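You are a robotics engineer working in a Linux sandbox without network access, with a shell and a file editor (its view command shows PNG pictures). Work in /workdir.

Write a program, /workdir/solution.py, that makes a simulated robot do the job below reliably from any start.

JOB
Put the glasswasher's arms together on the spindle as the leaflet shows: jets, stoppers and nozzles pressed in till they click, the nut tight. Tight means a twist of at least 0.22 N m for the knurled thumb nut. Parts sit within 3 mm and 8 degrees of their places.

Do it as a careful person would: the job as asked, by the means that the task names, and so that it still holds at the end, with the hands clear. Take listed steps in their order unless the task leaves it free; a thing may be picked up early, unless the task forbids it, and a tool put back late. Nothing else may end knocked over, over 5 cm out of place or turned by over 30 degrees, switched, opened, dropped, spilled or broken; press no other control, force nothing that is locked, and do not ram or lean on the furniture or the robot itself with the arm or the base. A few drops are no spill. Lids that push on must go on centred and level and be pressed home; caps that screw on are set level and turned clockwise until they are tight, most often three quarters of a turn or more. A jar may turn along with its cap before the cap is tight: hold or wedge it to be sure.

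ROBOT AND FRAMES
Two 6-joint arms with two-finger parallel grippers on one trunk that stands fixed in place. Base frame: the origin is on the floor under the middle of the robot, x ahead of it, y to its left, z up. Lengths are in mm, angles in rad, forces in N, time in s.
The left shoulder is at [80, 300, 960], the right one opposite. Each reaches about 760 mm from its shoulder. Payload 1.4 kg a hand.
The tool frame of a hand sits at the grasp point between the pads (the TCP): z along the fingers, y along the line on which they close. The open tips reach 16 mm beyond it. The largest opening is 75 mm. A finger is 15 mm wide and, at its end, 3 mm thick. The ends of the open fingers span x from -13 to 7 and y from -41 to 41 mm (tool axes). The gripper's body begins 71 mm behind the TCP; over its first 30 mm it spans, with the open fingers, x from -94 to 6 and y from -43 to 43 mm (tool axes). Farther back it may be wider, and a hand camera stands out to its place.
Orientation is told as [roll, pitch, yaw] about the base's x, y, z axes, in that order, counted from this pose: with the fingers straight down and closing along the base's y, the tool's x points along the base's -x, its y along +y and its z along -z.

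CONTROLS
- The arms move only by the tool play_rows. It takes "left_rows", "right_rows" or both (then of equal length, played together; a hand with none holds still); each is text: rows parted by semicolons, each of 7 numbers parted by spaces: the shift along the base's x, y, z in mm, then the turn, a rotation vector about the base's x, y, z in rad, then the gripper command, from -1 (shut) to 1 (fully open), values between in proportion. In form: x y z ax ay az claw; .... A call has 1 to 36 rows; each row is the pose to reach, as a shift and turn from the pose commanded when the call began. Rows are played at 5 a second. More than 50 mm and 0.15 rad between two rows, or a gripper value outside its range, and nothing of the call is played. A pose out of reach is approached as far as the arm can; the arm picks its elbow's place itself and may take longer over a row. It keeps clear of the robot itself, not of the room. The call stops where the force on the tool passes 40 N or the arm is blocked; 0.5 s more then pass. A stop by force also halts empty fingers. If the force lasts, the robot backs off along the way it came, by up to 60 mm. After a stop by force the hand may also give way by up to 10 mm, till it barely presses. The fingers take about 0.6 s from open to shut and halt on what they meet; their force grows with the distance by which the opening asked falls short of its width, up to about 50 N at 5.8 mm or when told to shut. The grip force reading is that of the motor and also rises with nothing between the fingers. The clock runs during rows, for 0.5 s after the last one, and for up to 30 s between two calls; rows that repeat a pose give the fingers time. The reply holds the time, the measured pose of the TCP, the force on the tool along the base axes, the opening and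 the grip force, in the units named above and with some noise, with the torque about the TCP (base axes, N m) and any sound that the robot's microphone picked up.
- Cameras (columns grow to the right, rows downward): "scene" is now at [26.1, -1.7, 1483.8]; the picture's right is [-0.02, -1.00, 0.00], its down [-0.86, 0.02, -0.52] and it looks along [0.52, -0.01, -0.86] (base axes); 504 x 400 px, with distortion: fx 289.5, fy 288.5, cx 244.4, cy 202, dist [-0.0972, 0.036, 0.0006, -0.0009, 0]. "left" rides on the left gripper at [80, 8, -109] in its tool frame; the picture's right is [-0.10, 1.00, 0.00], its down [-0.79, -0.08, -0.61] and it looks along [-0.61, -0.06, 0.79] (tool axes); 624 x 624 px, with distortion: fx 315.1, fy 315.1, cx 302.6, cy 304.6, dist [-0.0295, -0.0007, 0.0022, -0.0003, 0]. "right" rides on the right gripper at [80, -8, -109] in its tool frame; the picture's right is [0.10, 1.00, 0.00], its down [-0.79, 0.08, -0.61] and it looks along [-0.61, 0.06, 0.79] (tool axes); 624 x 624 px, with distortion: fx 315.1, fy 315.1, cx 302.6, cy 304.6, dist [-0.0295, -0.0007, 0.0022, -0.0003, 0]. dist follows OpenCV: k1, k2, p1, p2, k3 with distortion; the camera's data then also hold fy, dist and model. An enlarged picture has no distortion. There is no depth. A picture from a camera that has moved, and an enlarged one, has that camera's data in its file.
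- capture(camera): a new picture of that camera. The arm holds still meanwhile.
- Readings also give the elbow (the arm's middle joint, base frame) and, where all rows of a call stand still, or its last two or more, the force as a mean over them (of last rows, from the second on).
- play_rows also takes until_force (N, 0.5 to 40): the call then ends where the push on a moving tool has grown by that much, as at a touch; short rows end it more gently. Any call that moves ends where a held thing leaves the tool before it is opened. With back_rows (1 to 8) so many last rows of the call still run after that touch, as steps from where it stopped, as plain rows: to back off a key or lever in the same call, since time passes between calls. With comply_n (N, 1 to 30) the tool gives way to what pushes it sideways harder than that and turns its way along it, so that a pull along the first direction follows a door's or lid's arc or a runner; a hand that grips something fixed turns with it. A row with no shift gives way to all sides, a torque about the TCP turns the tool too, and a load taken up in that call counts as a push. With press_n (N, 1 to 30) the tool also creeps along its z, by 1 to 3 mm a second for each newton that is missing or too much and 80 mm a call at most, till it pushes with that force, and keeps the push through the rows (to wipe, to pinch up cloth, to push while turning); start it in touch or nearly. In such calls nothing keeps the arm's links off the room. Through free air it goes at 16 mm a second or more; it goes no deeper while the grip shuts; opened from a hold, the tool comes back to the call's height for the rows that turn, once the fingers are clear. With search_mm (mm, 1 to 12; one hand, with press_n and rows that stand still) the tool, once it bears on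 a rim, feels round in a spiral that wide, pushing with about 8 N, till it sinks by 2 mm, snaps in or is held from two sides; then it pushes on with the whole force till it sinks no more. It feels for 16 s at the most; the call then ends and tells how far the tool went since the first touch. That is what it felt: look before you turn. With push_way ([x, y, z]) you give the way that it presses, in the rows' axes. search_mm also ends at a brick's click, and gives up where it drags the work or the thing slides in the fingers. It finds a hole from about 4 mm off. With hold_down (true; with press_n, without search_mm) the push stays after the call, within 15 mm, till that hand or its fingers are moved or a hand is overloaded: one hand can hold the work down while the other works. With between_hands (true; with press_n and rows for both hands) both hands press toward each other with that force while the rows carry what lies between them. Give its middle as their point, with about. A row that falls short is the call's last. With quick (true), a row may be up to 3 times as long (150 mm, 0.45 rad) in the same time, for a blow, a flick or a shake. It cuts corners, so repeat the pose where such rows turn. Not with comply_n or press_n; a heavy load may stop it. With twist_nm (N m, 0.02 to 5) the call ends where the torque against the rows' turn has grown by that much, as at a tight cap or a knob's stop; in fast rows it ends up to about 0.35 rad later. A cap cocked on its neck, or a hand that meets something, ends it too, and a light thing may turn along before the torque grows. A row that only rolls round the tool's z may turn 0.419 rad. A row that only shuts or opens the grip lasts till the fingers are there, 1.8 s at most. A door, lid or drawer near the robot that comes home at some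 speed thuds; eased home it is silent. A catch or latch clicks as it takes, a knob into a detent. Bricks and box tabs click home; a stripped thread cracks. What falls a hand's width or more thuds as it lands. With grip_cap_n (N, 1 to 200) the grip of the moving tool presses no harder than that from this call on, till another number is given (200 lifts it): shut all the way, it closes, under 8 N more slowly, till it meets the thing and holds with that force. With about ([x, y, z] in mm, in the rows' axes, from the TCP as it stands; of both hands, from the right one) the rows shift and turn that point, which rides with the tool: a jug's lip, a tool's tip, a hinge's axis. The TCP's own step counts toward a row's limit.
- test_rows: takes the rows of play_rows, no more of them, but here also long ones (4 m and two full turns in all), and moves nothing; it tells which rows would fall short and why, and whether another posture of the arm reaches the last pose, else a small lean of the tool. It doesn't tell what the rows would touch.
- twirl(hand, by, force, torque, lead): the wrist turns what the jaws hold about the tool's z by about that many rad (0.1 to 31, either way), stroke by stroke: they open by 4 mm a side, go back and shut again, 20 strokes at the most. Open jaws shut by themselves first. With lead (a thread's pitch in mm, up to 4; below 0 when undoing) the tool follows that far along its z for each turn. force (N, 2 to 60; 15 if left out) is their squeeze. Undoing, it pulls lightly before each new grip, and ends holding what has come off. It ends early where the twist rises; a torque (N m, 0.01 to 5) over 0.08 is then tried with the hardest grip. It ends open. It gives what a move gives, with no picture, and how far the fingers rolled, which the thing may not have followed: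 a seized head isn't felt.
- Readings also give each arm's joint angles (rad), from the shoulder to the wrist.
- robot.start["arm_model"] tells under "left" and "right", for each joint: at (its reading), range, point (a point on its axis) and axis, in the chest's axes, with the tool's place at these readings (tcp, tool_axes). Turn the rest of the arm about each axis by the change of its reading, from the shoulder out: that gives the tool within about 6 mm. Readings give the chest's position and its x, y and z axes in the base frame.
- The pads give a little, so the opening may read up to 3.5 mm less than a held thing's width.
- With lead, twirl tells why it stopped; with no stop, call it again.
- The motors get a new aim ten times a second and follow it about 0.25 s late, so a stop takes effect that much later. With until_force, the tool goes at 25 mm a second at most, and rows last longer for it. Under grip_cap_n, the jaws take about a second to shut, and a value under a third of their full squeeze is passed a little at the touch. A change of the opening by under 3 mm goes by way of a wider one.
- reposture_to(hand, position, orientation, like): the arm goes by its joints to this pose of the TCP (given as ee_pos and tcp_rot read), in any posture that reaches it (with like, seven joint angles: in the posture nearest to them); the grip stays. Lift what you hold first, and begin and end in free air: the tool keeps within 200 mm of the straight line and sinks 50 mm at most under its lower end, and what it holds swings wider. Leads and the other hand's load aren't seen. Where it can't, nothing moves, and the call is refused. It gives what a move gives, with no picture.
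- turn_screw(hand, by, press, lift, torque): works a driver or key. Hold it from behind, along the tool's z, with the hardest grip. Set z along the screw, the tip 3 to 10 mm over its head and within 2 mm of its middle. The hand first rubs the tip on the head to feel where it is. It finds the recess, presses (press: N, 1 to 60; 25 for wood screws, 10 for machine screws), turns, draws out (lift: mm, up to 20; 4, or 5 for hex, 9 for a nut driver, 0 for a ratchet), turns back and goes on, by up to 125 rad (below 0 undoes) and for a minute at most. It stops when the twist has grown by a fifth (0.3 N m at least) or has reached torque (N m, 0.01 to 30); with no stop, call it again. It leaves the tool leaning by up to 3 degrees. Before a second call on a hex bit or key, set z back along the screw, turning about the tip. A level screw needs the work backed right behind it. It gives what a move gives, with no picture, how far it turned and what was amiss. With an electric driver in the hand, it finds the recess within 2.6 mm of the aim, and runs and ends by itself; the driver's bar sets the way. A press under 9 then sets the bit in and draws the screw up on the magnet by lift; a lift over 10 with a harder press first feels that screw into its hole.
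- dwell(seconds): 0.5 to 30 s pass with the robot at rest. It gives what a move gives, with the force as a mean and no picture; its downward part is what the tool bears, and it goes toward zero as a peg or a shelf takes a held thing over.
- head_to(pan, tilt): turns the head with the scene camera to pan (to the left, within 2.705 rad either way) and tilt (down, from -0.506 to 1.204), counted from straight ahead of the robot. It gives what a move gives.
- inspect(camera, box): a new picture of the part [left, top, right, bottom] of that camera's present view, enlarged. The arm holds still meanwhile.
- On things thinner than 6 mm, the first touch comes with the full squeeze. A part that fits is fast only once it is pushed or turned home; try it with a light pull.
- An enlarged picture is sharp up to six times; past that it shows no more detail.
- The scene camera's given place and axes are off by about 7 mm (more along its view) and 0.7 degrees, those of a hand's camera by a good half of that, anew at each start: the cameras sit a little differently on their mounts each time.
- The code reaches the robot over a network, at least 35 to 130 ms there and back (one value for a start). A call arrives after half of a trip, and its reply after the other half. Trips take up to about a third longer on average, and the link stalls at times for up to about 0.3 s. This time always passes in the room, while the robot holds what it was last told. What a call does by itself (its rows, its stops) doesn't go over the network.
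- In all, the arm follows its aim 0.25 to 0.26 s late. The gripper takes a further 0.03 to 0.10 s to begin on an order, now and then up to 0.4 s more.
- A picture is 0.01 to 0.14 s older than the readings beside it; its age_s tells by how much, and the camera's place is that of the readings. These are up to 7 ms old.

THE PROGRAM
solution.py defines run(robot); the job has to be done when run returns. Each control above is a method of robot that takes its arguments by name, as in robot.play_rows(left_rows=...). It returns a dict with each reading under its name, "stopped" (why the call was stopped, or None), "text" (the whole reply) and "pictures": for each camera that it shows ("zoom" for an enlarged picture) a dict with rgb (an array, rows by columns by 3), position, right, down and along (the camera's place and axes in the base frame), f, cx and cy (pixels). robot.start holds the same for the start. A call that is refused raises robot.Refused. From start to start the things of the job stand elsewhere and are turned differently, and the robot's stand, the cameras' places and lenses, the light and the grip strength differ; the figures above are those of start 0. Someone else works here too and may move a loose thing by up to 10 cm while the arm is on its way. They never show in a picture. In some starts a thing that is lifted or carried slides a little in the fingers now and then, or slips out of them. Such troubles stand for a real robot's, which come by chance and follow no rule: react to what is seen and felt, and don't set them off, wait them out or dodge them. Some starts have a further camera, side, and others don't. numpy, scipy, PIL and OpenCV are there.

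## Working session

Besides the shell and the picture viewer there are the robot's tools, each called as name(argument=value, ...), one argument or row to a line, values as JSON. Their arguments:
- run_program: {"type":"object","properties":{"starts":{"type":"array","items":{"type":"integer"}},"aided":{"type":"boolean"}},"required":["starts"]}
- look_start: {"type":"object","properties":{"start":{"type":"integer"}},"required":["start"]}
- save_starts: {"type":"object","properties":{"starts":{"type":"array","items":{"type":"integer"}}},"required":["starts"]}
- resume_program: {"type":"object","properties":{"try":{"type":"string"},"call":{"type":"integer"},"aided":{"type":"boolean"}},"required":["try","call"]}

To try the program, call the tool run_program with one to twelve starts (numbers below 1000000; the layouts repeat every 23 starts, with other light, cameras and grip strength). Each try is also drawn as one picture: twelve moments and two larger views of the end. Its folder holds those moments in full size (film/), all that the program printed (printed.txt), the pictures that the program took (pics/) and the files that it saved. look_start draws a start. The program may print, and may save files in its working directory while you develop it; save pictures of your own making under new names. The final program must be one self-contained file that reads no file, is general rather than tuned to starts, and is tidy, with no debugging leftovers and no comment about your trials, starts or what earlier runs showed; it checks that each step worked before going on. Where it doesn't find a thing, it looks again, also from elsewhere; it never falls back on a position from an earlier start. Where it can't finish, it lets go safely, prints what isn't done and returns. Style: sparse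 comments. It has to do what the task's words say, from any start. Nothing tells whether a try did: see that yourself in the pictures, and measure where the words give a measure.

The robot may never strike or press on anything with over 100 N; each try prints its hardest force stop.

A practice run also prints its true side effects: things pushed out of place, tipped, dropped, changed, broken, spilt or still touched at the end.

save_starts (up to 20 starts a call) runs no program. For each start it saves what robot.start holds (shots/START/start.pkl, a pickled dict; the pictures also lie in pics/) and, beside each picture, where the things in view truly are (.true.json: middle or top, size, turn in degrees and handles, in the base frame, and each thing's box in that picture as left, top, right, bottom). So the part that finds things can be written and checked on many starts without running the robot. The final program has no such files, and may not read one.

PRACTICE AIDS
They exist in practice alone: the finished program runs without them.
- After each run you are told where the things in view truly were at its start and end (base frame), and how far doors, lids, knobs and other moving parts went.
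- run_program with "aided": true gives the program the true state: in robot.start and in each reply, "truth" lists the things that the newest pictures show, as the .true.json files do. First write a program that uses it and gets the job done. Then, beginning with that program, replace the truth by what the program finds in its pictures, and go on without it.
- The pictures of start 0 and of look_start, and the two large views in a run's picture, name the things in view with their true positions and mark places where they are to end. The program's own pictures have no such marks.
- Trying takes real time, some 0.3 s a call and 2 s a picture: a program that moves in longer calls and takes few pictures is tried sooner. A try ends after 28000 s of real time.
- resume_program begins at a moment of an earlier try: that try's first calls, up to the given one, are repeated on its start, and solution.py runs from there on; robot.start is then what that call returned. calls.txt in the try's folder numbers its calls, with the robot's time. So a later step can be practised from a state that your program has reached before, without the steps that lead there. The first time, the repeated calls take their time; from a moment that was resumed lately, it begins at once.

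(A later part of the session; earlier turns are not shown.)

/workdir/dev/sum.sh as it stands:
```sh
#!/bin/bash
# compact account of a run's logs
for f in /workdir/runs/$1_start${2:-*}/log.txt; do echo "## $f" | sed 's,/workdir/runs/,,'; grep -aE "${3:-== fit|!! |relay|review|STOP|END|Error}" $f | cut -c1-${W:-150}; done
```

View /tmp/m.png

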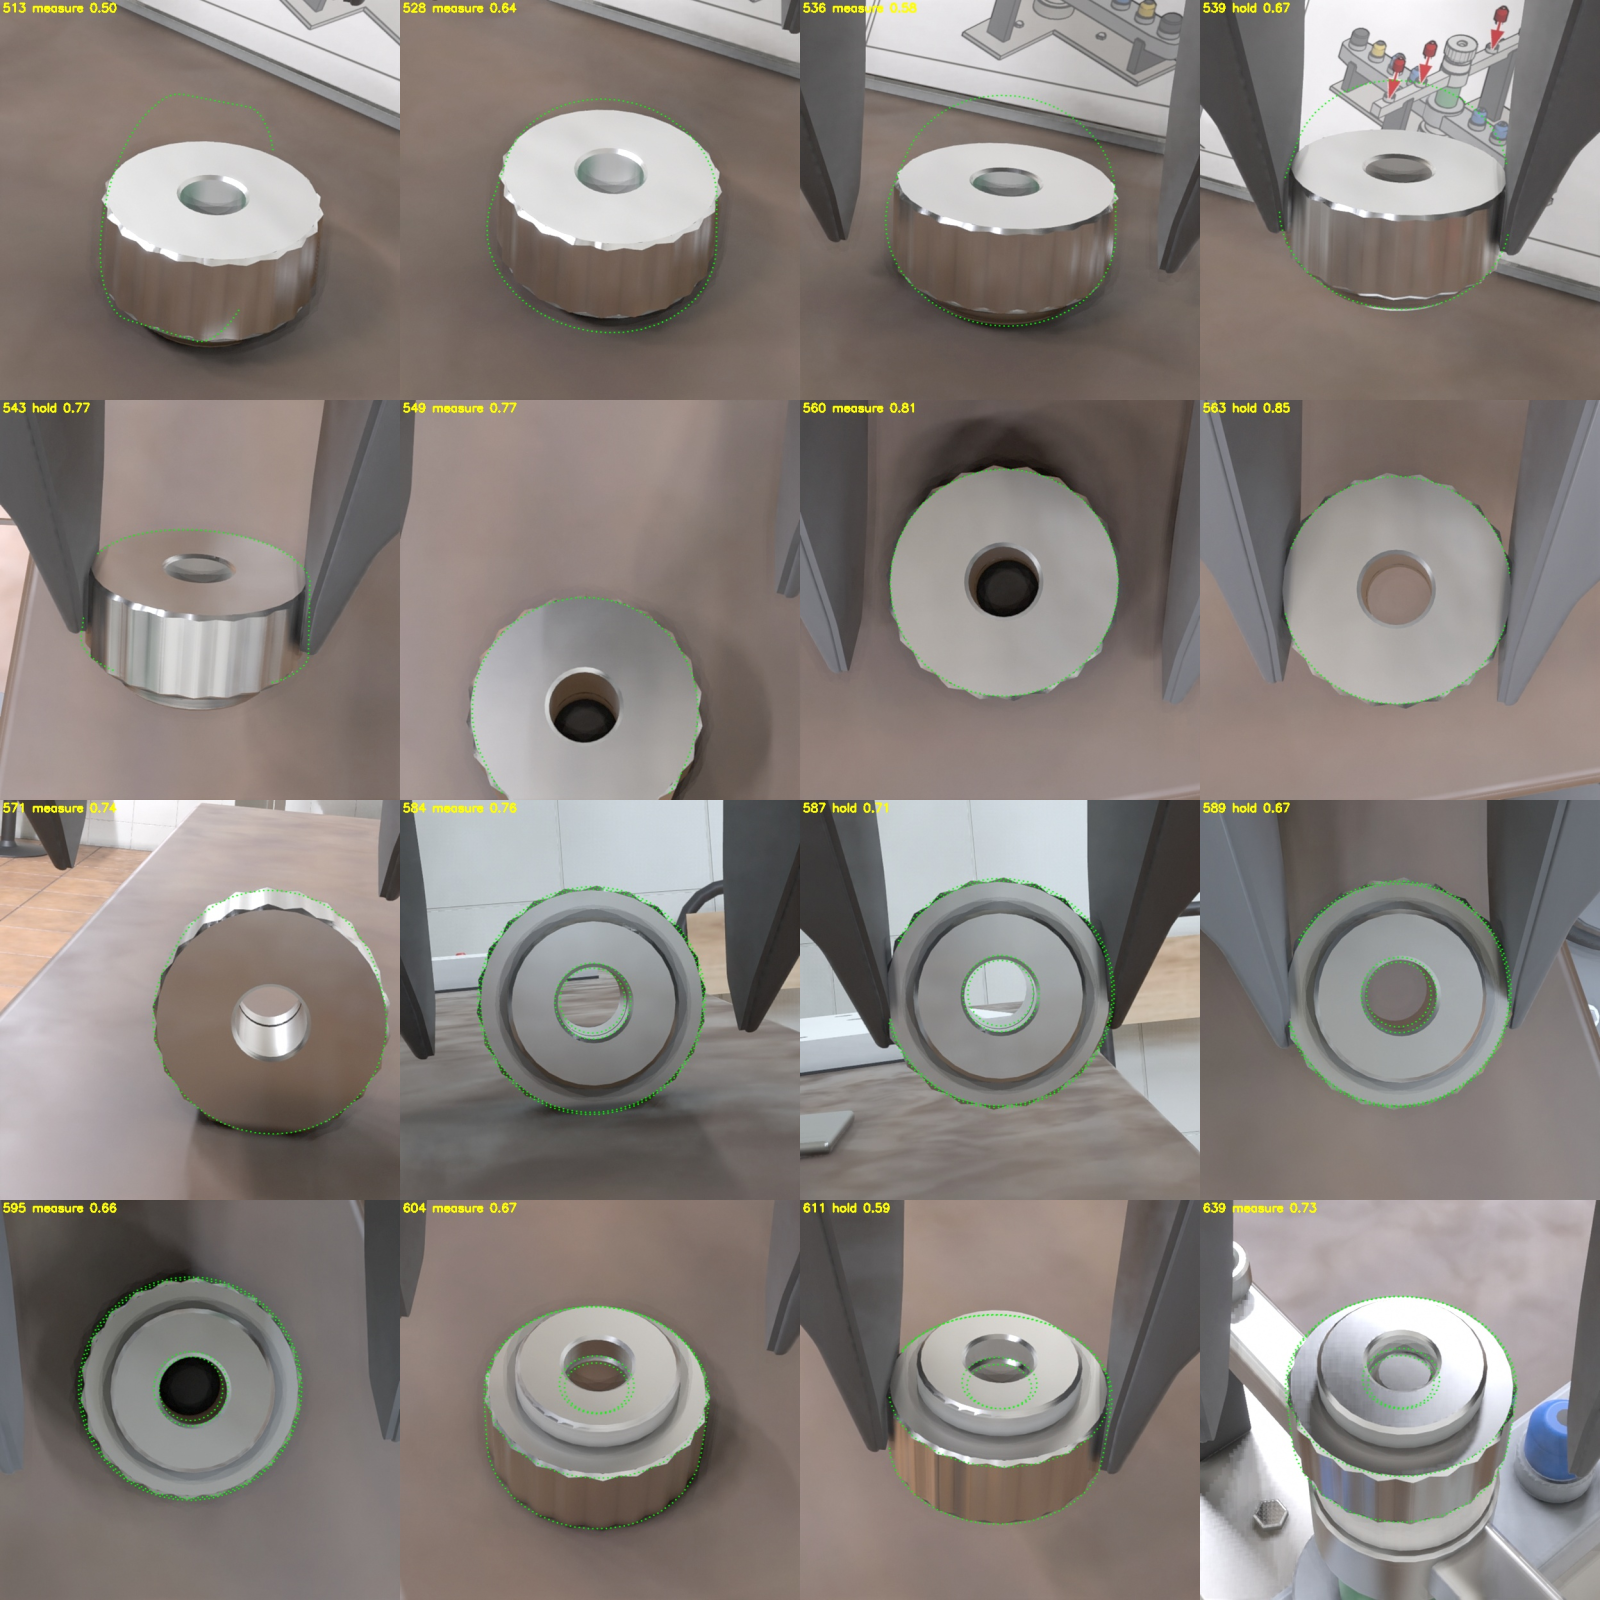

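```bash
cd /workdir; cat src/e_edges.py src/h_scene.py src/i_finding.py
```

```text
def smooth_step(values, low, high):
    return np.clip((values - low) / (high - low), 0, 1)


def likeness(rgb, colour, white):
    """How much each pixel looks like the named colour, from 0 to 1."""
    r, g, b = np.moveaxis((rgb + np.float32(6)) / white, -1, 0)
    top, low = np.maximum(np.maximum(r, g), b), np.minimum(np.minimum(r, g), b)
    if colour == "blue":
        return smooth_step(b / r, 1.25, 1.7)
    if colour == "red":
        return smooth_step(r / np.maximum(g, b), 1.75, 2.3) * smooth_step(g / b, 1.7, 1.35)
    if colour == "yellow":
        return smooth_step(g / b, 1.45, 1.95) * smooth_step(r / g, 1.95, 1.6)
    if colour == "green":
        return smooth_step(g / np.maximum(r, b), 1.08, 1.3)
    if colour == "black":
        return smooth_step(r / b, 1.26, 1.1) * smooth_step(top / low, 1.5, 1.3) * smooth_step(top, 1.75, 1.3)
    if colour == "white":
        return smooth_step(top / low, 1.3, 1.15) * smooth_step(low, 1.5, 2.1)
    return smooth_step(r / g, 1.19, 1.1) * smooth_step(top / low, 1.55, 1.35) * smooth_step(low, .8, 1.15)


def resample(picture, corners, spacing):
    """Samples along a closed polygon, evenly spaced in the picture: points in space and their directions.

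    The corners are given in the camera's axes, and so are the results.
    """
    pixels = corners[:, :2] / corners[:, 2:] * picture.f
    lengths = norm(np.roll(pixels, -1, 0) - pixels) + 1e-6
    ends = np.cumsum(lengths)
    count = int(np.clip(ends[-1] / spacing, 12, 1500))
    along = (np.arange(count) + .5) * ends[-1] / count
    index = np.searchsorted(ends, along)
    first, last = corners[index], np.roll(corners, -1, 0)[index]
    left = (ends[index] - along) / lengths[index]
    share = (1 - left) * first[:, 2] / ((1 - left) * first[:, 2] + left * last[:, 2])
    return first + (last - first) * share[:, None], unit(last - first)


def in_front(points, depth=25.):
    """Corners of the part of a convex solid that lies beyond a depth."""
    ahead, behind = points[points[:, 2] >= depth], points[points[:, 2] < depth, None]
    cuts = behind + (ahead - behind) * (depth - behind[..., 2:]) / (ahead[:, 2:] - behind[..., 2:])
    return np.vstack([ahead, cuts.reshape(-1, 3)])


def outline(picture, solids, pose, hidden_by=(), spacing=5.):
    """The edges that a thing shows: points and directions in its own frame, and their colours."""
    camera = inverse(pose) @ picture.pose
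    eye, back, found = camera[:3, 3], inverse(camera), []
    for solid in solids:
        local = in_front(apply(back, solid.points))
        if len(local) < 4 or solid.colour is None:
            continue
        hull = cv2.convexHull((local[:, :2] / local[:, 2:] * picture.f).astype(np.float32), returnPoints=False).ravel()
        curves = [(local[hull], solid.colour)]
        for r, z, x, y in solid.rims + solid.fine_rims * (picture.f > 600):
            ring = apply(back, circle(r, z, x, y))
            if eye[2] - z > max(5, .08 * norm(ring[0])) and ring[:, 2].min() > 25:
                curves.append((ring, ""))
        for number, (corners, colour) in enumerate(curves):
            points, ways = resample(picture, corners, spacing)
            points, ways = apply(camera, points), ways @ camera[:3, :3].T
            pixels = picture.project(apply(pose, points))
            keep = picture.shows(pixels, 6)
            if picture.blocked is not None:
                keep &= sample(picture.blocked, pixels[None])[0] == 0
            if number == 1 and picture.f > 600:  # the near side of a bore lies behind its lip
                rays = unit(eye - points)
                keep &= (rays * unit((points - solid.centre) * [1, 1, 0])).sum(1) < rays[:, 2]
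            found.append((points[keep], ways[keep], np.full(keep.sum(), colour, object), np.full(keep.sum(), solid)))
    if not found:
        return np.zeros((0, 3)), np.zeros((0, 3)), np.zeros(0, object)
    points, ways, colours, owners = map(np.concatenate, zip(*found))
    keep = in_sight(picture, apply(pose, points), hidden_by)
    for solid in solids:
        keep &= (owners == solid) | (solid.crossing(eye, points) > np.where(colours == solid.colour, 1e9, 1.002))
    return points[keep], ways[keep], colours[keep]


def in_sight(picture, points, hidden_by):
    keep = np.ones(len(points), bool)
    for solids, pose in hidden_by:
        back = inverse(pose)
        eye, local = apply(back, picture.eye), apply(back, points)
        for solid in solids:
            keep &= solid.crossing(eye, local) > 1
    return keep


def find_edges(picture, points, ways, colours, reach):
    """Looks across each edge for the likeliest step: its pixel, the normal and its strength."""
    pixels = picture.project(points)
    along = unit(picture.project(points + .2 * ways) - pixels)
    normals = np.c_[along[:, 1], -along[:, 0]]
    step = max(.5, reach / 20)
    sheen = int(.7 * picture.f / picture.local(points)[:, 2].mean() / step)  # a glossy thing pales toward its outline
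    offsets = np.arange(-reach - (8 + sheen) * step, reach + 8.1 * step, step)
    lines = pixels[:, None] + offsets[:, None] * normals[:, None]
    profile = np.mean([sample(picture.rgb, lines + k * along[:, None]) for k in (-1.5, 0, 1.5)], 0, np.float32)
    slope = ndimage.gaussian_filter1d(profile, max(.8 / step, 1.), axis=1, order=1)
    strength = norm(slope) / step
    weight = np.sqrt(strength / (profile.mean(-1) + 30))
    for colour in set(colours) - {""}:
        rows = colours == colour
        inside = ndimage.uniform_filter1d(likeness(profile[rows], colour, picture.white), 3, axis=1)
        contrast = [np.roll(inside, within, 1) - np.roll(inside, -4, 1) for within in (4, 4 + sheen)]
        weight[rows] *= .15 + np.maximum(np.maximum(contrast[0], .8 * contrast[1]), 0)
    if picture.blocked is not None:
        weight *= sample(picture.blocked, lines) == 0
    peak = (strength >= np.roll(strength, 1, 1)) & (strength > np.roll(strength, -1, 1)) & (np.abs(offsets) <= reach)
    score = weight * peak * np.exp(-.5 * (offsets / reach) ** 2)
    best = np.clip(score.argmax(1), 1, len(offsets) - 2)
    rows = np.arange(len(best))
    a, b, c = (strength[rows, best + k] for k in (-1, 0, 1))
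    shift = offsets[best] + step * np.clip(.5 * (a - c) / np.minimum(a - 2 * b + c, -1e-6), -.5, .5)
    return pixels + shift[:, None] * normals, normals, smooth_step(score[rows, best], .03, .16)


def fit_pose(views, solids, pose, spread, reaches, pivot=(0, 0, 0), prior=None):
    """Fits a thing's pose to its edges in several pictures.

    views holds (picture, what hides it) pairs, spread the prior's deviations (shift of the pivot, then
    turn), and reaches the search widths in mm. Returns the pose, the share of its edges that are seen
    where they belong, and the covariance.
    """
    prior = pose if prior is None else prior
    spread = np.asarray(spread, float)
    stiffness = np.linalg.inv(spread) if spread.ndim == 2 else np.diag(spread ** -2.)
    hinge = frame(position=pivot)
    share, hessian = 0., stiffness
    for reach in reaches:
        edges = []
        for picture, hidden_by in views:
            scale = picture.f / max(picture.local(apply(pose, pivot))[2], 60)
            points, ways, colours = outline(picture, solids, pose, hidden_by)
            if len(points) > 5:
                width = max(reach * scale, 2.)
                found = find_edges(picture, apply(pose, points), ways @ pose[:3, :3].T, colours, width)
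                edges.append((picture, points, width, max(1., .3 * scale), *found))
        if not edges:
            return pose, 0., np.linalg.inv(stiffness)
        for softness in (.6, .35, .25, .2):
            centre = apply(pose, pivot)
            hessian, gradient = stiffness.copy(), stiffness @ gap(pose @ hinge, prior @ hinge)
            good = total = 0
            for picture, points, width, near, pixels, normals, strength in edges:
                world = apply(pose, points)
                local = picture.local(world)
                miss = ((picture.project(world) - pixels) * normals).sum(1)
                slope = np.c_[normals, -(normals * local[:, :2]).sum(1) / local[:, 2]] * (picture.f / local[:, 2:])
                slope = slope @ picture.pose[:3, :3].T
                jacobian = np.c_[slope, np.cross(world - centre, slope)]
                weight = strength / (1 + (miss / max(softness * width, .6 * near)) ** 2) ** 2
                weight /= (.5 * near) ** 2 * (4 + len(points) / 25)
                hessian += jacobian.T * weight @ jacobian
                gradient += jacobian.T @ (weight * miss)
                good, total = good + strength @ np.exp(-.8 * (miss / near) ** 2), total + len(points)
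            step = -np.linalg.solve(hessian, gradient)
            pose = moved(pose @ hinge, step[:3], step[3:]) @ inverse(hinge)
            share = good / total
    return pose, share, np.linalg.inv(hessian)


def likely_poses(view, solids, pose, spread, pivot, count=4):
    """The distinct few poses round this one whose edges best meet the picture's, sought from coarse to fine."""
    picture, centre, hinge = view[0], apply(pose, pivot), frame(position=pivot)
    points, ways, _ = outline(picture, solids, pose, view[1], 11.)
    if len(points) < 10:
        return []
    points, scale = apply(pose, points), picture.f / picture.local(centre)[2]
    x, y = unit(picture.project(points + .2 * ways @ pose[:3, :3].T) - picture.project(points)).T[..., None]
    image, random, seeds = np.log(picture.rgb + np.float32(30)), np.random.default_rng(0), np.zeros((1, 6))
    for blur, scatter, kept in ((1.2, 1., 16), (.7, .25, 12), (.4, .1, count)):
        blur = max(blur * scale, 2)
        slopes = [cv2.Sobel(cv2.GaussianBlur(image, (0, 0), blur), -1, *order, scale=blur / 4) for order in ((1, 0), (0, 1))]
        sizes = np.resize(seeds, (1200, 6)) + scatter * random.normal(size=(1200, 6))
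        offsets = sizes @ spread.T
        turns = Rotation.from_rotvec(offsets[:, 3:]).as_matrix()
        pixels = picture.project((points - centre) @ turns.swapaxes(1, 2) + centre + offsets[:, None, :3])
        right, down = (sample(slope, pixels) for slope in slopes)
        steps = np.maximum(norm(right * y - down * x) - 2 * norm(right * x + down * y), 0) * picture.shows(pixels)
        scores = (steps / (steps + .1)).mean(1) * (1 - .01 * (sizes ** 2).sum(1))
        seeds = np.zeros((kept, 6))
        for seed in seeds:
            seed[:] = sizes[scores.argmax()]
            scores[norm(pixels - pixels[scores.argmax()]).mean(1) < max(2 * blur, 1.5 * scale)] = -1
    return [moved(pose @ hinge, *np.split(spread @ seed, 2)) @ inverse(hinge) for seed in seeds]


def close_fit(view, solids, pose, spread, pivot, depth=1.5):
    """Fits a pose in a close-up: from the expected one and, unless that fits well, from others round it.

    The apparent size tells the distance only to within depth, so the expected pose has its say in that.
    """
    spread = np.diag(spread) if np.ndim(spread) == 1 else spread
    ray, covariance = unit(apply(pose, pivot) - view[0].eye), spread @ spread.T
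    weights = np.linalg.solve(covariance[:3, :3], ray)
    covariance[:3, :3] += 2 * depth ** 2 * np.outer(ray, ray)
    best, share, _ = fit_pose([view], solids, pose, covariance, (1.2, .8, .6), pivot)
    for start in likely_poses(view, solids, pose, 1.3 * spread, pivot) if share < .82 else ():
        found = fit_pose([view], solids, start, covariance, (2.2, 1.3, .8, .6), pivot, pose)
        if found[1] > share + .03:
            best, share, _ = found
        if share > .7:
            break
    shift = apply(best, pivot) - apply(pose, pivot)
    return moved(best, -ray * (shift @ weights) / (ray @ weights + depth ** -2)), share


class Thing:
    def __init__(self, kind, pose):
        self.kind, self.pose = kind, pose
        self.fitted = False

    @property
    def middle(self):
        return apply(self.pose, self.kind.centre)

    @property
    def top(self):
        return np.r_[self.middle[:2], apply(self.pose, self.kind.skin)[:, 2].max()]

    @property
    def upright(self):
        return tilt_of(self.pose) < 25 * DEG

    def distance(self, points, within=30.):
        """Each point's distance from the thing, exact only up to within."""
        local = apply(inverse(self.pose), points)
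        result = np.full(len(points), within)
        near = np.flatnonzero((np.abs(local - self.kind.centre) < self.kind.half + within).all(1))
        if len(near):
            local = local[near]
            low, high = local.min(0) - within, local.max(0) + within
            for solid in self.kind.solids:
                if (solid.low < high).all() and (solid.high > low).all():
                    result[near] = np.minimum(result[near], solid.distance(local))
        return result


class Scene:
    """What is known of the things on the table."""

    def __init__(self, things=None):
        self.things = [Thing(PLATFORM, np.eye(4))] if things is None else things

    def of(self, *kinds):
        return [thing for thing in self.things if thing.kind in kinds]

    def loose(self, *kinds):
        return [thing for thing in self.of(*kinds or PARTS) if not thing.fitted]

    def without(self, *things):
        return Scene([thing for thing in self.things if thing not in things])

    def plus(self, *things):
        return Scene(self.things + list(things))

    def ground(self, points):
        """Height of the table, the stand's plates or the rack under each point."""
        height = np.full(points.shape[:-1], TABLE)
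        for thing in self.of(STAND, RACK):
            local = apply(inverse(thing.pose), points)[..., :2]
            for solid in thing.kind.solids[:2]:
                height[(np.abs(local) < solid.high[:2]).all(-1)] = TABLE + solid.high[2]
        return height

    def clearance(self, points, berth=0., within=15., table=True):
        """The least distance of these points from the table and the things, less their berth."""
        gaps = np.minimum(points[:, 2] - TABLE, within) if table else np.full(len(points), within)
        low, high = points.min(0), points.max(0)
        for thing in self.things:
            centre = apply(thing.pose, thing.kind.centre)
            reach = np.abs(thing.pose[:3, :3]) @ thing.kind.half + within
            if (centre - reach < high).all() and (centre + reach > low).all():
                gaps = np.minimum(gaps, thing.distance(points, within))
        return (gaps - berth).min()

    def views(self, pictures, point, radius, most=6):
        """The nearest pictures that show this place, each with what may stand in the way."""
        views = []
        for picture in sorted(pictures, key=lambda p: norm(p.eye - point)):
            depth = picture.local(point)[2]
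            if depth < 40 or not picture.shows(picture.project(point), 8 - max(radius - 25, 0) * picture.f / depth):
                continue
            hiding = [(gripper(picture.opening)[:-2], picture.tool)]
            ray = np.linspace(picture.eye, point, 60)
            hiding += [(thing.kind.solids, thing.pose) for thing in self.things
                       if thing.distance(ray, radius + 6).min() < radius + 5]
            around = point + vec((0, 0, 4), (.6, 0, 0), (-.6, 0, 0), (0, .6, 0), (0, -.6, 0)) * [radius, radius, 1]
            if in_sight(picture, around, hiding).sum() >= 3:
                views.append((picture, hiding))
            if len(views) == most:
                break
        return views


class Overhead:
    """What several pictures agree on, seen from above."""

    CELL = 2.5

    def __init__(self, pictures, low=(230, -800), high=(880, 720)):
        self.pictures = pictures
        self.xs, self.ys = (np.arange(a, b, self.CELL) for a, b in zip(low, high))
        self.grid = np.stack(np.broadcast_arrays(self.xs[:, None], self.ys, TABLE), -1)

    def colours(self, heights, names, hiding=()):
        """For each colour, how much the places at these heights show of it."""
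        points = self.grid.copy()
        points[..., 2] = heights
        total, weights = np.zeros((len(names),) + points.shape[:2]), np.full(points.shape[:2], 1e-4)
        for picture in self.pictures:
            pixels = picture.project(points)
            rays = picture.eye - points
            seen = picture.shows(pixels) & (picture.local(points)[..., 2] > 40)
            seen &= sample(covered(picture, hiding, 3), pixels) == 0
            weight = rays[seen][:, 2] / norm(rays[seen]) ** 2
            rgb = sample(picture.rgb, pixels)[seen]
            weights[seen] += weight
            for layer, name in zip(total, names):
                layer[seen] += weight * likeness(rgb, name, picture.white)
        return dict(zip(names, (total / weights).astype(np.float32)))

    def stencil(self, kind, yaw):
        """Positive on a thing's footprint and negative in a band round it."""
        half = int((kind.radius + 20) / self.CELL)
        inside = np.zeros((2 * half + 1,) * 2, np.uint8)
        solids = [box((0, 45), kind.half[1] * vec(-1, 1), (0, 1), None)] if kind is LEAFLET else kind.solids[:2]
        for solid in solids:
            corners = apply(level((0, 0, 0), yaw), solid.points)[:, 1::-1] / self.CELL + half
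            cv2.fillConvexPoly(inside, cv2.convexHull((corners * 8).round().astype(np.int32)), 1, shift=3)
        distance = cv2.distanceTransform(1 - inside, cv2.DIST_L2, 3) * self.CELL
        band = (distance > 4) & (distance < 15)
        if kind is LEAFLET:
            band[half + 12:] = False
        return (inside / inside.sum() - band / band.sum()).astype(np.float32)

    def places(self, kind, layer, count):
        """The likeliest places of a kind of thing, best first, as level poses."""
        span = {STAND: 90, RACK: 90, LEAFLET: 24}.get(kind, 0 if kind.round else 90)
        yaws = np.arange(-span, span + 1, 3) * DEG
        best, best_yaw = np.full(layer.shape, -1., np.float32), np.zeros(layer.shape)
        for yaw in yaws:
            score = cv2.filter2D(layer, -1, self.stencil(kind, yaw), borderType=cv2.BORDER_CONSTANT)
            best_yaw[score > best] = yaw
            best = np.maximum(best, score)
        if kind.round:
            best[remoteness(self.grid) > 745] = -1
        peaks = np.argwhere((best == ndimage.maximum_filter(best, 7 if kind.round else 15)) & (best > .12))
        peaks = sorted(map(tuple, peaks), key=lambda cell: -best[cell])[:count]
        return [(level(self.grid[cell], best_yaw[cell]), best[cell]) for cell in peaks]


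def slack(kind, pose, shift, height=.7):
    """How far a thing may lie from this pose of rest: shift, then turn."""
    if not kind.round:
        return vec(shift, shift, height, height / 200, height / 200, .05)
    if abs(pose[2, 2]) < .7:
        return vec(shift, shift, height, .06, .06, .3)
    tilt = .1 if pose[2, 3] > TABLE + 9 and pose[2, 2] > 0 else .01
    return vec(shift, shift, height + 10 * tilt, tilt, tilt, .001)


def rests(kind, place, scene):
    """The poses in which a round part may rest near a place, the usual ones first."""
    under = scene.ground(place[None])[0]
    grounds = sorted(set(scene.ground(place + circle(9, 0))) | {under}, key=lambda ground: abs(ground - under))
    feet = [np.r_[place[:2], ground] for ground in grounds]
    poses = [level(foot - kind.stem * UP) for foot in feet if kind.stem and foot[2] > TABLE + 10]
    poses += [level(foot) for foot in feet]
    if kind.stem or kind is NUT:
        poses.append(flipped(kind, level(feet[0])))
    if kind is not BUSH:
        poses += [resting(kind, feet[0], yaw, np.pi / 2) for yaw in np.arange(0, 180 if kind is SLEEVE else 360, 36) * DEG]
    return poses


def tumbles(kind, place, scene):
    """The poses in which an arm may lie along a level pose: any side up, on the table or propped on other things."""
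    foot, yaw = np.r_[apply(place, kind.centre)[:2], TABLE], yaw_of(place)
    poses = [resting(kind, foot, yaw, roll=roll * DEG) for roll in (0, 180, 90, -90)]

    def propped(pitch):
        pose = resting(kind, foot, yaw, pitch)
        points = apply(pose, np.linspace((-kind.half[0], 0, 8), (kind.half[0], 0, 8), 60))
        lift = next((lift for lift in range(0, 110, 4) if scene.clearance(points + lift * UP, table=False) > 6), 110)
        return pose[2, 3] + lift, pitch, lift

    _, pitch, lift = min(map(propped, np.arange(-30, 31, 3) * DEG))
    if pitch or lift:
        poses += [resting(kind, foot + lift * UP, yaw, pitch, roll * DEG) for roll in (0, 180, 90, -90)]
    return poses


def filling(views, kind, pose):
    """Share of the thing's silhouettes that has its colour."""
    points = apply(pose, kind.centre + .7 * (kind.skin[kind.skin[:, 2] > kind.waist[0]] - kind.centre))
    if kind is NUT:
        points = apply(pose, circle(12, kind.height))
    shares = []
    for picture, hiding in views:
        pixels = picture.project(points)
        keep = picture.shows(pixels) & in_sight(picture, points, hiding)
        if keep.any():
            shares.append(likeness(sample(picture.rgb, pixels[keep][None]), kind.colour, picture.white).mean())
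    return np.mean(shares) if shares else 0.


def identify_long(kind, place, scene, pictures, height):
    views = scene.views(pictures, apply(place, kind.centre), kind.radius * .7, 8)
    best = fit_pose(views, kind.solids, place, slack(kind, place, 8, height), (9, 6, 4, 2, 1.5))[:2]
    if kind in PARTS and best[1] < .56 and height < 3:
        spread = vec(8, 8, 8, 0, 0, 0) * np.eye(6)
        spread[3:, 3:] = level((0, 0, 0), yaw_of(place))[:3, :3] * vec(.25, .06, .06)
        for start in tumbles(kind, place, scene):
            pose, share, _ = fit_pose(views, kind.solids, start, spread @ spread.T, (12, 8, 5, 3, 2, 1.5), kind.centre)
            note("  tumble", Thing(kind, start), "->", Thing(kind, pose), share)  #dev
            if share > best[1] + .02:
                best = pose, share
    return best


def identify(kind, place, scene, pictures, height=.7):
    """The pose of rest near a place that best fits the pictures, and how well it does."""
    if not kind.round:
        return identify_long(kind, place, scene, pictures, height)
    middle = apply(place, kind.centre)
    views = scene.views(pictures, np.r_[middle[:2], scene.ground(middle[None])[0] + kind.height / 2], kind.radius + 3)
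    best, best_share = place, 0.
    for start in rests(kind, middle, scene):
        if best_share > .8 and abs(start[2, 2]) < .7 <= abs(best[2, 2]):
            break
        spread = slack(kind, start, 4, height)
        pose, share, _ = fit_pose(views, kind.solids, start, spread, (5, 3, 1.5), kind.centre)
        share -= .01 * ((apply(pose, kind.centre) - apply(start, kind.centre))[2] / spread[2]) ** 2
        share -= .04 * (start[2, 2] < .7)
        if share > best_share and filling(views, kind, pose) > .4:
            best, best_share = pose, share
        elif best_share == 0 and abs(start[2, 2]) < .7 and filling(views, kind, pose) < .2:
            break
    return best, best_share


def find_things(scene, overhead, kinds, height=.7):
    """Adds to the scene what it lacks of these kinds, as far as the pictures show it."""
    def add(kind, layer):
        missing = kind.count - len(scene.of(kind))
        found = []
        for place, score in overhead.places(kind, layer, missing + 2 + 2 * kind.round):
            if kind is LEAFLET:
                place = place @ LEAFLET_LEAN
            elif any(thing.distance(place[None, :3, 3] + {RACK: 24, STAND: 14}.get(thing.kind, 10) * UP)[0] < 2
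                     for thing in scene.things if kind.round or thing.kind is not STAND):
                continue
            pose, share = identify(kind, place, scene, overhead.pictures, height)
            found.append((share + score / 2, share, Thing(kind, pose)))
            if sum(share > .5 for _, share, _ in found) >= missing:
                break
        for _, share, thing in sorted(found, key=lambda entry: -entry[0]):
            apart = all(norm(thing.middle - other.middle) > 12 for other in scene.things)
            if share > (.42 if kind.colour in ("grey", "white", "black") else .25) and apart and len(scene.of(kind)) < kind.count:
                thing.share = share  #dev
                scene.things.append(thing)

    def hiding(supports):
        return [(thing.kind.solids if supports or thing.kind not in (STAND, RACK) else thing.kind.solids[2:], thing.pose)
                for thing in scene.things]

    lacking = [kind for kind in kinds if len(scene.of(kind)) < kind.count]
    for kind in lacking:
        if not kind.round:
            for top in {STAND: [5], RACK: [20], LEAFLET: [5]}.get(kind, [16, 40, 70] if height < 3 else [16]):
                if not scene.of(kind):
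                    add(kind, overhead.colours(TABLE + top, [kind.colour], hiding(top < 30))[kind.colour])
    for kind in lacking:
        if kind.round:
            heights = scene.ground(overhead.grid) + (17 if kind is NUT else 11)
            add(kind, overhead.colours(heights, [kind.colour], hiding(kind in (NUT, BUSH)))[kind.colour])


def levelling(scene):
    """The change of frame that sets the things' feet on a level table."""
    feet = np.array([thing.pose[:3, 3] for thing in scene.things
                     if thing.upright and thing.kind not in (LEAFLET, PLATFORM)])
    ground = np.array([TABLE if not thing.kind.round else scene.ground(thing.pose[None, :3, 3])[0]
                       for thing in scene.things if thing.upright and thing.kind not in (LEAFLET, PLATFORM)])
    centre = feet.mean(0)
    basis, off = np.c_[np.ones(len(feet)), (feet - centre)[:, :2]], feet[:, 2] - ground
    plane = vec(np.median(off), 0, 0)
    for tolerance in (4, 2, 1, 1):
        weights = 4 * (ground < TABLE + 10) / (1 + ((basis @ plane - off) / tolerance) ** 2) ** 2
        plane = np.linalg.solve(basis.T * weights @ basis + np.diag([1e-3, 4e4, 4e4]), basis.T @ (weights * off))
    rotation = tip_onto(unit(vec(-plane[1], -plane[2], 1)), UP)
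    return frame(rotation, centre - rotation @ centre - plane[0] * UP)
```

```bash
cd /workdir && cat src/c_shapes.py; cat dev/harness.py; cat dev/build_log.sh; cat build.sh; ls runs/043_start51/arr runs/043_start51/keep | head -60
```

```text
class Solid:
    """A convex piece of a thing, with the circles on it that show as edges."""

    def __init__(self, points, colour, rims=()):
        self.points, self.colour, self.rims, self.fine_rims = np.asarray(points, float), colour, list(rims), []
        self.planes = np.unique(ConvexHull(self.points).equations.round(5), axis=0)
        self.low, self.high = self.points.min(0), self.points.max(0)
        self.centre = (self.low + self.high) / 2
        self.radius = norm(self.points - self.centre).max()
        self.round = False

    def crossing(self, eye, points):
        """Where each ray from the eye enters the solid (1 at the point itself); inf for a miss."""
        rays = points - eye
        entry = np.full(len(points), np.inf)
        reach = rays @ (self.centre - eye)
        near = (norm(self.centre - eye) ** 2 - self.radius ** 2) * (rays * rays).sum(1) < reach * reach
        if near.any():
            slope = rays[near] @ self.planes[:, :3].T
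            t = -(self.planes[:, :3] @ eye + self.planes[:, 3]) / np.where(np.abs(slope) < 1e-9, 1e-9, slope)
            first, last = np.where(slope < 0, t, -np.inf).max(1), np.where(slope >= 0, t, np.inf).min(1)
            entry[near] = np.where((first < last) & (last > 0), first, np.inf)
        return entry

    def distance(self, points):
        """Each point's distance from the box or upright cylinder round the solid; negative inside."""
        off, half = points - self.centre, (self.high - self.low) / 2
        if self.round:
            off, half = np.c_[np.hypot(off[:, 0], off[:, 1]), off[:, 2]], half[1:]
        beyond = np.abs(off) - half
        return norm(np.maximum(beyond, 0)) + np.minimum(beyond.max(1), 0)

    def skin(self, spacing):
        """Points all over the surface."""
        points = []
        for a, b, c in self.points[ConvexHull(self.points).simplices]:
            count = int(max(norm(a - b), norm(b - c), norm(c - a)) / spacing * 1.5) + 1
            u, v = np.array([(i, j) for i in range(count + 1) for j in range(count + 1 - i)]).T / count
            points.append(a + u[:, None] * (b - a) + v[:, None] * (c - a))
        points = np.vstack(points)
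        points = points[np.argsort(-norm(points - self.centre))]
        return points[np.unique(np.floor(points / spacing), axis=0, return_index=True)[1]]


def circle(radius, z, x=0., y=0., count=40):
    angles = np.arange(count) * 2 * np.pi / count
    return np.c_[x + radius * np.cos(angles), y + radius * np.sin(angles), np.full(count, z)]


def lathe(profile, colour, x=0., y=0., rims=()):
    """A solid of revolution from (radius, height) pairs; rims are such pairs too."""
    solid = Solid(np.vstack([circle(r, z, x, y) for r, z in profile]), colour, [(r, z, x, y) for r, z in rims])
    solid.round = True
    return solid


def disc(radius, low, high, colour, x=0., bore=None, chamfer=1.4, bevel=.6):
    profile = [(radius - bevel, low), (radius, low + bevel), (radius, high - bevel), (radius - bevel, high)]
    solid = lathe(profile, colour, x, rims=[(bore, high - chamfer)] if bore else [])
    if bore:
        solid.fine_rims = [(bore + chamfer, high, x, 0), (radius - bevel / 2, high - bevel / 2, x, 0)]
    return solid


def box(xs, ys, zs, colour):
    return Solid([(x, y, z) for x in xs for y in ys for z in zs], colour)


def bar(corners, low, high, bevel, colour):
    """A prism with rounded edges; corners outline a quarter of it."""
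    levels = [(end + way * bevel * rise, bevel * cut) for end, way in ((low, 1), (high, -1))
              for rise, cut in ((0, 1), (.29, .29), (1, 0))]
    return Solid([((x - cut) * i, (y - cut) * j, z) for x, y in corners for i in (-1, 1) for j in (-1, 1)
                  for z, cut in levels], colour)
# dev harness: logging, call counting, checkpoints
import hashlib,io,traceback
class Abort(BaseException): pass
LIMIT=[1e18]; TROUBLES=[99]
LAGS=[]; LOG=[None]; SPY=[None]; COUNT=[0]
def fmt(x):
    if isinstance(x,Thing): return f"{x.kind.name}@{x.pose[:3,3].round(1)} yaw{yaw_of(x.pose)/DEG:.1f} tilt{tilt_of(x.pose)/DEG:.1f}"
    if isinstance(x,np.ndarray) and x.shape==(4,4):
        return f"T{x[:3,3].round(1)} h{np.arctan2(-x[0,1],x[1,1])/DEG:.0f} l{np.arctan2(-x[2,0],-x[2,2])/DEG:.0f}"
    if isinstance(x,(float,np.floating)): return f"{x:.2f}"
    return str(x)
def note(*a):
    line=f"[{SPY[0].n if SPY[0] else 0} t{getattr(SPY[0],'t',0):.0f} c{time.process_time():.0f}] "+" ".join(map(fmt,a))
    if LOG[0]: print(line,file=LOG[0],flush=True)
    else: print(line)
    if a and isinstance(a[0],str) and a[0]=='!! trouble':
        TROUBLES[0]-=1
        if TROUBLES[0]==-1: raise Abort('troubles')
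class Spy:
    def __init__(s,robot,n=0): s.truth=None; s.t=0; s.r=robot; s.n=n; s.start=robot.start; s.Refused=robot.Refused; s.last=None
    def __getattr__(s,name):
        f=getattr(s.r,name)
        def g(**k):
            try: out=f(**k)
            except s.Refused as e:
                note('REFUSED',name,e); raise
            s.n+=1
            s.t=out.get('t',getattr(s,'t',0))
            if time.time()>LIMIT[0]: LIMIT[0]=1e18; raise Abort('wall time')
            if 'truth' in out: s.truth=out['truth']
            if name not in('capture','inspect'):
                odd={k:v for k,v in out.items() if not k.startswith(('left_','right_','chest','head')) and k not in('t','text','pictures','truth') and v and 'joints allow' not in k and k!='stops so far'}
                if odd: note('  reply',name,odd)
                s.last=out
            return out
        return g
def _names(): return {id(v):k for k,v in globals().items() if isinstance(v,(type,Kind)) and (isinstance(v,Kind) or v.__module__ in('builtins',globals().get('__name__')) and k[0].isupper())}
class _P(pickle.Pickler):
    def persistent_id(s,o):
        if isinstance(o,Spy): return ('robot',)
        if SPY[0] and o is SPY[0].Refused: return ('refused',)
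        if id(o) in s.names: return ('name',s.names[id(o)])
        if isinstance(o,np.ndarray) and o.dtype==np.uint8 and o.size>1e5:
            f=os.path.abspath('arr/'+hashlib.md5(o.tobytes()).hexdigest()+'.png'); os.makedirs('arr',exist_ok=True)
            if not os.path.exists(f): cv2.imwrite(f,o,[cv2.IMWRITE_PNG_COMPRESSION,1])
            return ('arr',f)
class _U(pickle.Unpickler):
    def persistent_load(s,p):
        if p[0]=='refused': return SPY[0].Refused if SPY[0] else Abort
        return SPY[0] if p[0]=='robot' else globals()[p[1]] if p[0]=='name' else cv2.imread(p[1])
def keep(tag,obj):
    if not LOG[0]: return
    os.makedirs('keep',exist_ok=True); p=_P(open(f'keep/{SPY[0].n:04d}_{tag}.pkl','wb')); p.names=_names(); p.dump(obj)
def fetch(path): return _U(open(sorted(glob.glob(path))[-1],'rb')).load()
def show(tag,picture,*things,text=''):
    if not LOG[0]: return
    im=gam(picture.rgb,.7).copy(); os.makedirs('dbg',exist_ok=True)
    with open('dbg/meta.pkl','ab') as f: pickle.dump((SPY[0].n,tag,{k:v for k,v in picture.__dict__.items() if k not in('rgb','blocked')},[(next((k.name for k in FIXTURES+PARTS if k.solids is s),None),p) for s,p in things]),f)
    for k,(solids,pose) in enumerate(things): draw(im,picture,solids,pose,[(gripper(picture.opening)[:-2],picture.tool)],[(0,255,0),(255,0,255),(0,255,255)][k%3],spacing=7)
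    im=flip(im); cv2.putText(im,f'{SPY[0].n} {tag} {text}',(4,18),0,.6,(255,255,0),2)
    os.makedirs('dbg',exist_ok=True); COUNT[0]+=1; cv2.imwrite(f'dbg/{SPY[0].n:04d}_{COUNT[0]%100:02d}_{tag}.jpg',im[...,::-1])
def begin(robot,checkpoint=None):
    LOG[0]=open('log.txt','w'); n=int(os.path.basename(sorted(glob.glob(checkpoint))[-1])[:4]) if checkpoint else 0
    SPY[0]=Spy(robot,n)
    return fetch(checkpoint) if checkpoint else SPY[0]
NAMES={'blue jet':'blue wash jet','yellow jet':'yellow wash jet','nozzle':'red rinse nozzle','stopper':'end stopper','bush':'bearing bush','sleeve':'spacer sleeve','nut':'knurled thumb nut','wash arm':'plastic wash arm','rinse arm':'steel rinse arm'}
def truth(job,hand,seat,shift=None):
    T=[t for t in getattr(SPY[0],'truth',None) or [] if t['name']==NAMES[seat.kind.name]]
    if not T: return
    mine=apply(hand.pose@hand.hold,seat.kind.centre) if hand.held else apply(seat.pose,seat.kind.centre)
    t=min(T,key=lambda t:norm(mine-t['centre'])); st=[t['centre'] for t in SPY[0].truth if 'stand' in t['name'] or 'spindle' in t['name']]
    note('  truth',seat.kind.name,hand.side,t['centre'],t['tilt'],t['yaw'],'believed',None if shift is None else mine-apply(seat.pose,seat.kind.centre)-shift,'seat',seat.pose[:3,3],'tool',hand.pose,'stand',st[:1])
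def upgrade(w):
    for h in w.hands:
        d=h.__dict__
        if 'q' in d: d['motors']=d.pop('q'); d['play']=d.pop('way'); d['heard']=''
        d.setdefault('bend',0.); d.setdefault('weight',0.); d.setdefault('spot',np.zeros(3))
    return w

def dev_run(robot,checkpoint=None,minutes=60,troubles=8,before=None):
    LIMIT[0]=time.time()+60*minutes; TROUBLES[0]=troubles; t0=time.time()
    job=begin(robot,checkpoint)
    if not checkpoint: job=Job(job)
    try:
        if before: job=before(job)
        try: job.assemble()
        except (Hopeless,Trouble) as e: note('STOP',repr(e))
        keep('end',job); job.stand_back()
    except Abort as e: note('STOP abort',e)
    except Exception: note('STOP crash',traceback.format_exc())
    import resource
    pickle.dump(LAGS,open('lags.pkl','wb'))
    left=[seat.kind.name for step in job.steps for seat in step if not seat.done] if isinstance(job,Job) else '?'
    note('END left',len(left),left[:1],'wall',(time.time()-t0)/60,'MB',resource.getrusage(0).ru_maxrss//1024)
#!/bin/bash
# self-contained file with the logging harness inlined; $1 = minutes
cd /workdir
{ cat src/*.py; echo "import glob,pickle,sys,os,time"; echo "np.set_printoptions(precision=2,suppress=True,linewidth=200)"
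  sed -n '/^def flip/,/^def gam/p' dev/lib.py; cat dev/harness.py; echo "def run(robot): dev_run(robot,minutes=${1:-130},troubles=30)"; } > solution.py
#!/bin/bash
# builds the final single file; output path as $1
cat /workdir/src/*.py | grep -v '#dev$' > ${1:-/workdir/solution.py}
runs/043_start51/arr:
009d48f193caa81d1ec9ce80cfbe85c2.png
00b9686cdd9c0e2981ce6553959b5b6b.png
050060cecc9b3342ca77a35f066b4be3.png
093aa8282af34c057524a023dc441fbc.png
0c60a70ffdfb76e54a4cc03c28dce36b.png
193f953e62cdc70cc79753cd3a8f473c.png
1a6901f45a5284f20b11c5859126da10.png
1e5a01fb3ef41240cb5e56d4ec04a88c.png
23fba0d20333bafc32fa8ba297f2399c.png
244068759daf3a87c19e77e8c553ceba.png
2bc3291bf589abdb8299bab69108b8a6.png
3ac8f5dc9971066d8e3c73bb6d8edcff.png
3eb1dfa46a1cabc948616eb01f09f98d.png
3ef9db121e2d2e85f525932e2af423ad.png
4284df4e87ebd793b3c7111b736be735.png
43d640cc892c436426b14a8edb26e926.png
4601ba241428125d08a4ddd940eb2ad5.png
477e75ce9c6bdc06a564544a794c7235.png
4c1775b61114f804c869cc66b86fc53f.png
4ecdc0bc867e21fa4ad3d6b3dc7467a4.png
508ea7dba41560ea7a8db9698b444969.png
56cf2c5b3e81e4b72fbf95790ff56d4c.png
58e8e5996c0e6a408abaa865356abdf5.png
5a3a1ce1eb4f560fbea0cb7285f3952d.png
77c2865786b568170a7e3d16bd5c6215.png
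7991532f6b74175e6eecbb00a33f0740.png
7f884b5622b0615123e2c67027c65983.png
7fde3e53e2828b91af292b40bbfba502.png
934e0e9f9dfe4f748d440d833b52bbf7.png
96a58c754040c5e1d968b54d88452b45.png
978a04c91cd0e334d84a01165a46cd5d.png
a06daa0cd062d46c86eb27a248d7c6c7.png
a42a482d7e2ae784f1da26646890ffb7.png
a9bf55eb999babc645d68cef3b7aae2e.png
b76a840194c026d35ac3391ee0776c7f.png
b7c3b414baba9a0c7695cf97dd449be8.png
b8661e99f63c59a63793c00003c8a692.png
d576bfd2e5c035f77545a3ea9e889ec1.png
f4e5d42e72fa4a82ddc8461cab50ba65.png
f858b0e82b87012b18ef703136ec6606.png

runs/043_start51/keep:
0056_step.pkl
0056_survey.pkl
0081_step.pkl
0082_step.pkl
0099_step.pkl
0122_step.pkl
0123_step.pkl
0146_step.pkl
0158_step.pkl
0181_step.pkl
0182_step.pkl
0199_step.pkl
0201_step.pkl
0222_step.pkl
0223_step.pkl
0247_step.pkl
0257_step.pkl
```

```bash
cd /workdir && for s in 43 44 45 46 47 48; do W=165 dev/sum.sh 043 $s "!! recover|!! stray|relay|review|moved|gone|rake|STOP|END|Error|left the tool|thud"; done | sed -e 's/yaw[-0-9.]* //g' | head -230
```

```text
## 043_start43/log.txt
[80 t181 c83] relay yellow jet@[520.8  39.9 745.4] tilt0.1 T[360.  15. 740.] h-0 l-180 0.48
[98 t219 c90] relay nozzle@[ 542.4 -142.4  745. ] tilt0.0 T[ 360. -210.  740.] h-0 l-180 0.16
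[121 t267 c98] relay stopper@[ 581.7 -170.3  739.5] tilt0.0 T[375. 105. 740.] h-0 l-180 1.98
[293 t632 c159] relay blue jet@[ 535.2 -220.7  740.3] tilt0.0 T[ 360. -120.  740.] h-0 l-180 4.49
[828 t1751 c249] END left 0 [] wall 58.05 MB 226
## 043_start44/log.txt
[83 t183 c81] relay nozzle@[ 538.4 -157.2  744.7] tilt0.1 T[375. -15. 740.] h-0 l-180 0.18
[712 t1495 c206] END left 0 [] wall 52.38 MB 238
## 043_start45/log.txt
[79 t177 c71] relay blue jet@[ 607.7 -138.9  740.2] tilt0.0 None None
[79 t177 c80] relay blue jet@[ 607.7 -138.9  740.2] tilt0.0 T[ 375. -150.  740.] h-0 l-180 1.64
[99 t229 c89] relay nozzle@[538.6 -25.6 745.1] tilt0.0 T[315.  30. 740.] h-0 l-180 0.48
[102 t242 c98] !! recover Missing nozzle@[538.6 -25.6 745.1] tilt0.0
[123 t288 c109] review nozzle@[527.7 -53.9 745.5] tilt0.0 0.78 lacking []
[123 t288 c118] relay nozzle@[527.7 -53.9 745.5] tilt0.0 T[315.  30. 740.] h-0 l-180 0.57
[321 t713 c196] relay blue jet@[465.5 -13.5 747.4] tilt89.1 T[330. -90. 740.] h-0 l-180 3.82
[396 t872 c217] relay stopper@[ 509.8 -437.1  739.6] tilt0.0 T[330. -90. 740.] h-0 l-180 0.22
[466 t1015 c231] !! recover Trouble the fingers meet something
[482 t1045 c234] !! recover Trouble it is not amid the pads
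[808 t1771 c288] END left 0 [] wall 59.66 MB 229
## 043_start46/log.txt
[660 t1404 c198] !! recover Trouble it does not go in
[840 t1742 c229] END left 0 [] wall 60.77 MB 227
## 043_start47/log.txt
[79 t178 c85] relay blue jet@[544.8  -1.7 745.3] tilt0.0 T[375. -30. 740.] h-0 l-180 1.39
[243 t517 c135] !! recover Trouble it is not amid the pads
[297 t622 c148] relay blue jet@[ 472.1 -381.   739.7] tilt0.1 None None
[297 t622 c165] relay blue jet@[ 472.1 -381.   739.7] tilt0.1 T[375. -75. 740.] h-0 l-180 1.46
[302 t652 c166] !! recover Trouble it lies otherwise
[311 t666 c168] !! recover Trouble it is not amid the pads
[313 t672 c169] relay blue jet@[ 472.2 -379.7  740. ] tilt0.2 None None
[313 t672 c185] relay blue jet@[ 472.2 -379.7  740. ] tilt0.2 T[375. -75. 740.] h-0 l-180 2.44
[319 t698 c185] !! recover Trouble it lies otherwise
[329 t715 c188] !! recover Trouble it is not amid the pads
[331 t721 c189] relay blue jet@[ 472.1 -380.2  740.5] tilt0.3 None None
[331 t721 c206] relay blue jet@[ 472.1 -380.2  740.5] tilt0.3 T[375. 180. 740.] h-0 l-180 2.95
[336 t747 c207] !! recover Trouble it lies otherwise
[405 t883 c226] relay stopper@[ 631.4 -174.5  739.5] tilt0.0 T[375. 180. 740.] h-0 l-180 0.91
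[786 t1738 c307] !! recover Missing nozzle@[510.2  88.1 740. ] tilt0.1
[811 t1800 c312] review nozzle@[416.6 134.7 747.2] tilt90.1 0.52 lacking []
[811 t1800 c349] relay nozzle@[416.6 134.7 747.2] tilt90.1 T[383.  -68.3 747. ] h-140 l90 4.77
[828 t1862 c367] relay nozzle@[383.6 -68.7 746.9] tilt90.0 T[375. -75. 740.] h-0 l-180 6.07
[863 t1954 c374]   reply play_rows {'stopped': 'stopped in row 10 (left hand): the held thing left the tool; the commanded pose is now the measured one', 'stopped in
[863 t1954 c374] !! recover Missing nozzle@[378.2 -73.1 778.6] tilt0.5
[890 t2003 c378] review nozzle@[ 409.9 -130.3  746.8] tilt89.9 0.50 lacking []
[890 t2003 c397] relay nozzle@[ 409.9 -130.3  746.8] tilt89.9 T[420. 285. 740.] h-0 l-180 7.05
[937 t2123 c407] END left 0 [] wall 67.25 MB 227
## 043_start48/log.txt
[81 t183 c80] relay blue jet@[476.1 -50.5 744.8] tilt0.0 None None
[81 t183 c100] relay blue jet@[476.1 -50.5 744.8] tilt0.0 T[345. 150. 740.] h-0 l-180 9.88
[97 t241 c102] !! recover Trouble no way to put it down
[109 t265 c110] relay yellow jet@[598.4  20.6 740.7] tilt0.0 T[330. -15. 740.] h-0 l-180 1.22
[132 t314 c119] relay nozzle@[ 533.6 -105.9  744.8] tilt0.0 T[ 420. -180.  740.] h-0 l-180 1.05
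[335 t732 c229] relay blue jet@[349.4 143.1 746.9] tilt90.3 T[353.1 143.2 748. ] h140 l90 5.42
[358 t801 c245] relay blue jet@[352.3 143.8 748.1] tilt90.9 T[345. 210. 740.] h-0 l-180 4.50
[465 t1025 c271] !! recover Trouble the fingers meet something
[868 t1872 c343] END left 0 [] wall 60.84 MB 230
```

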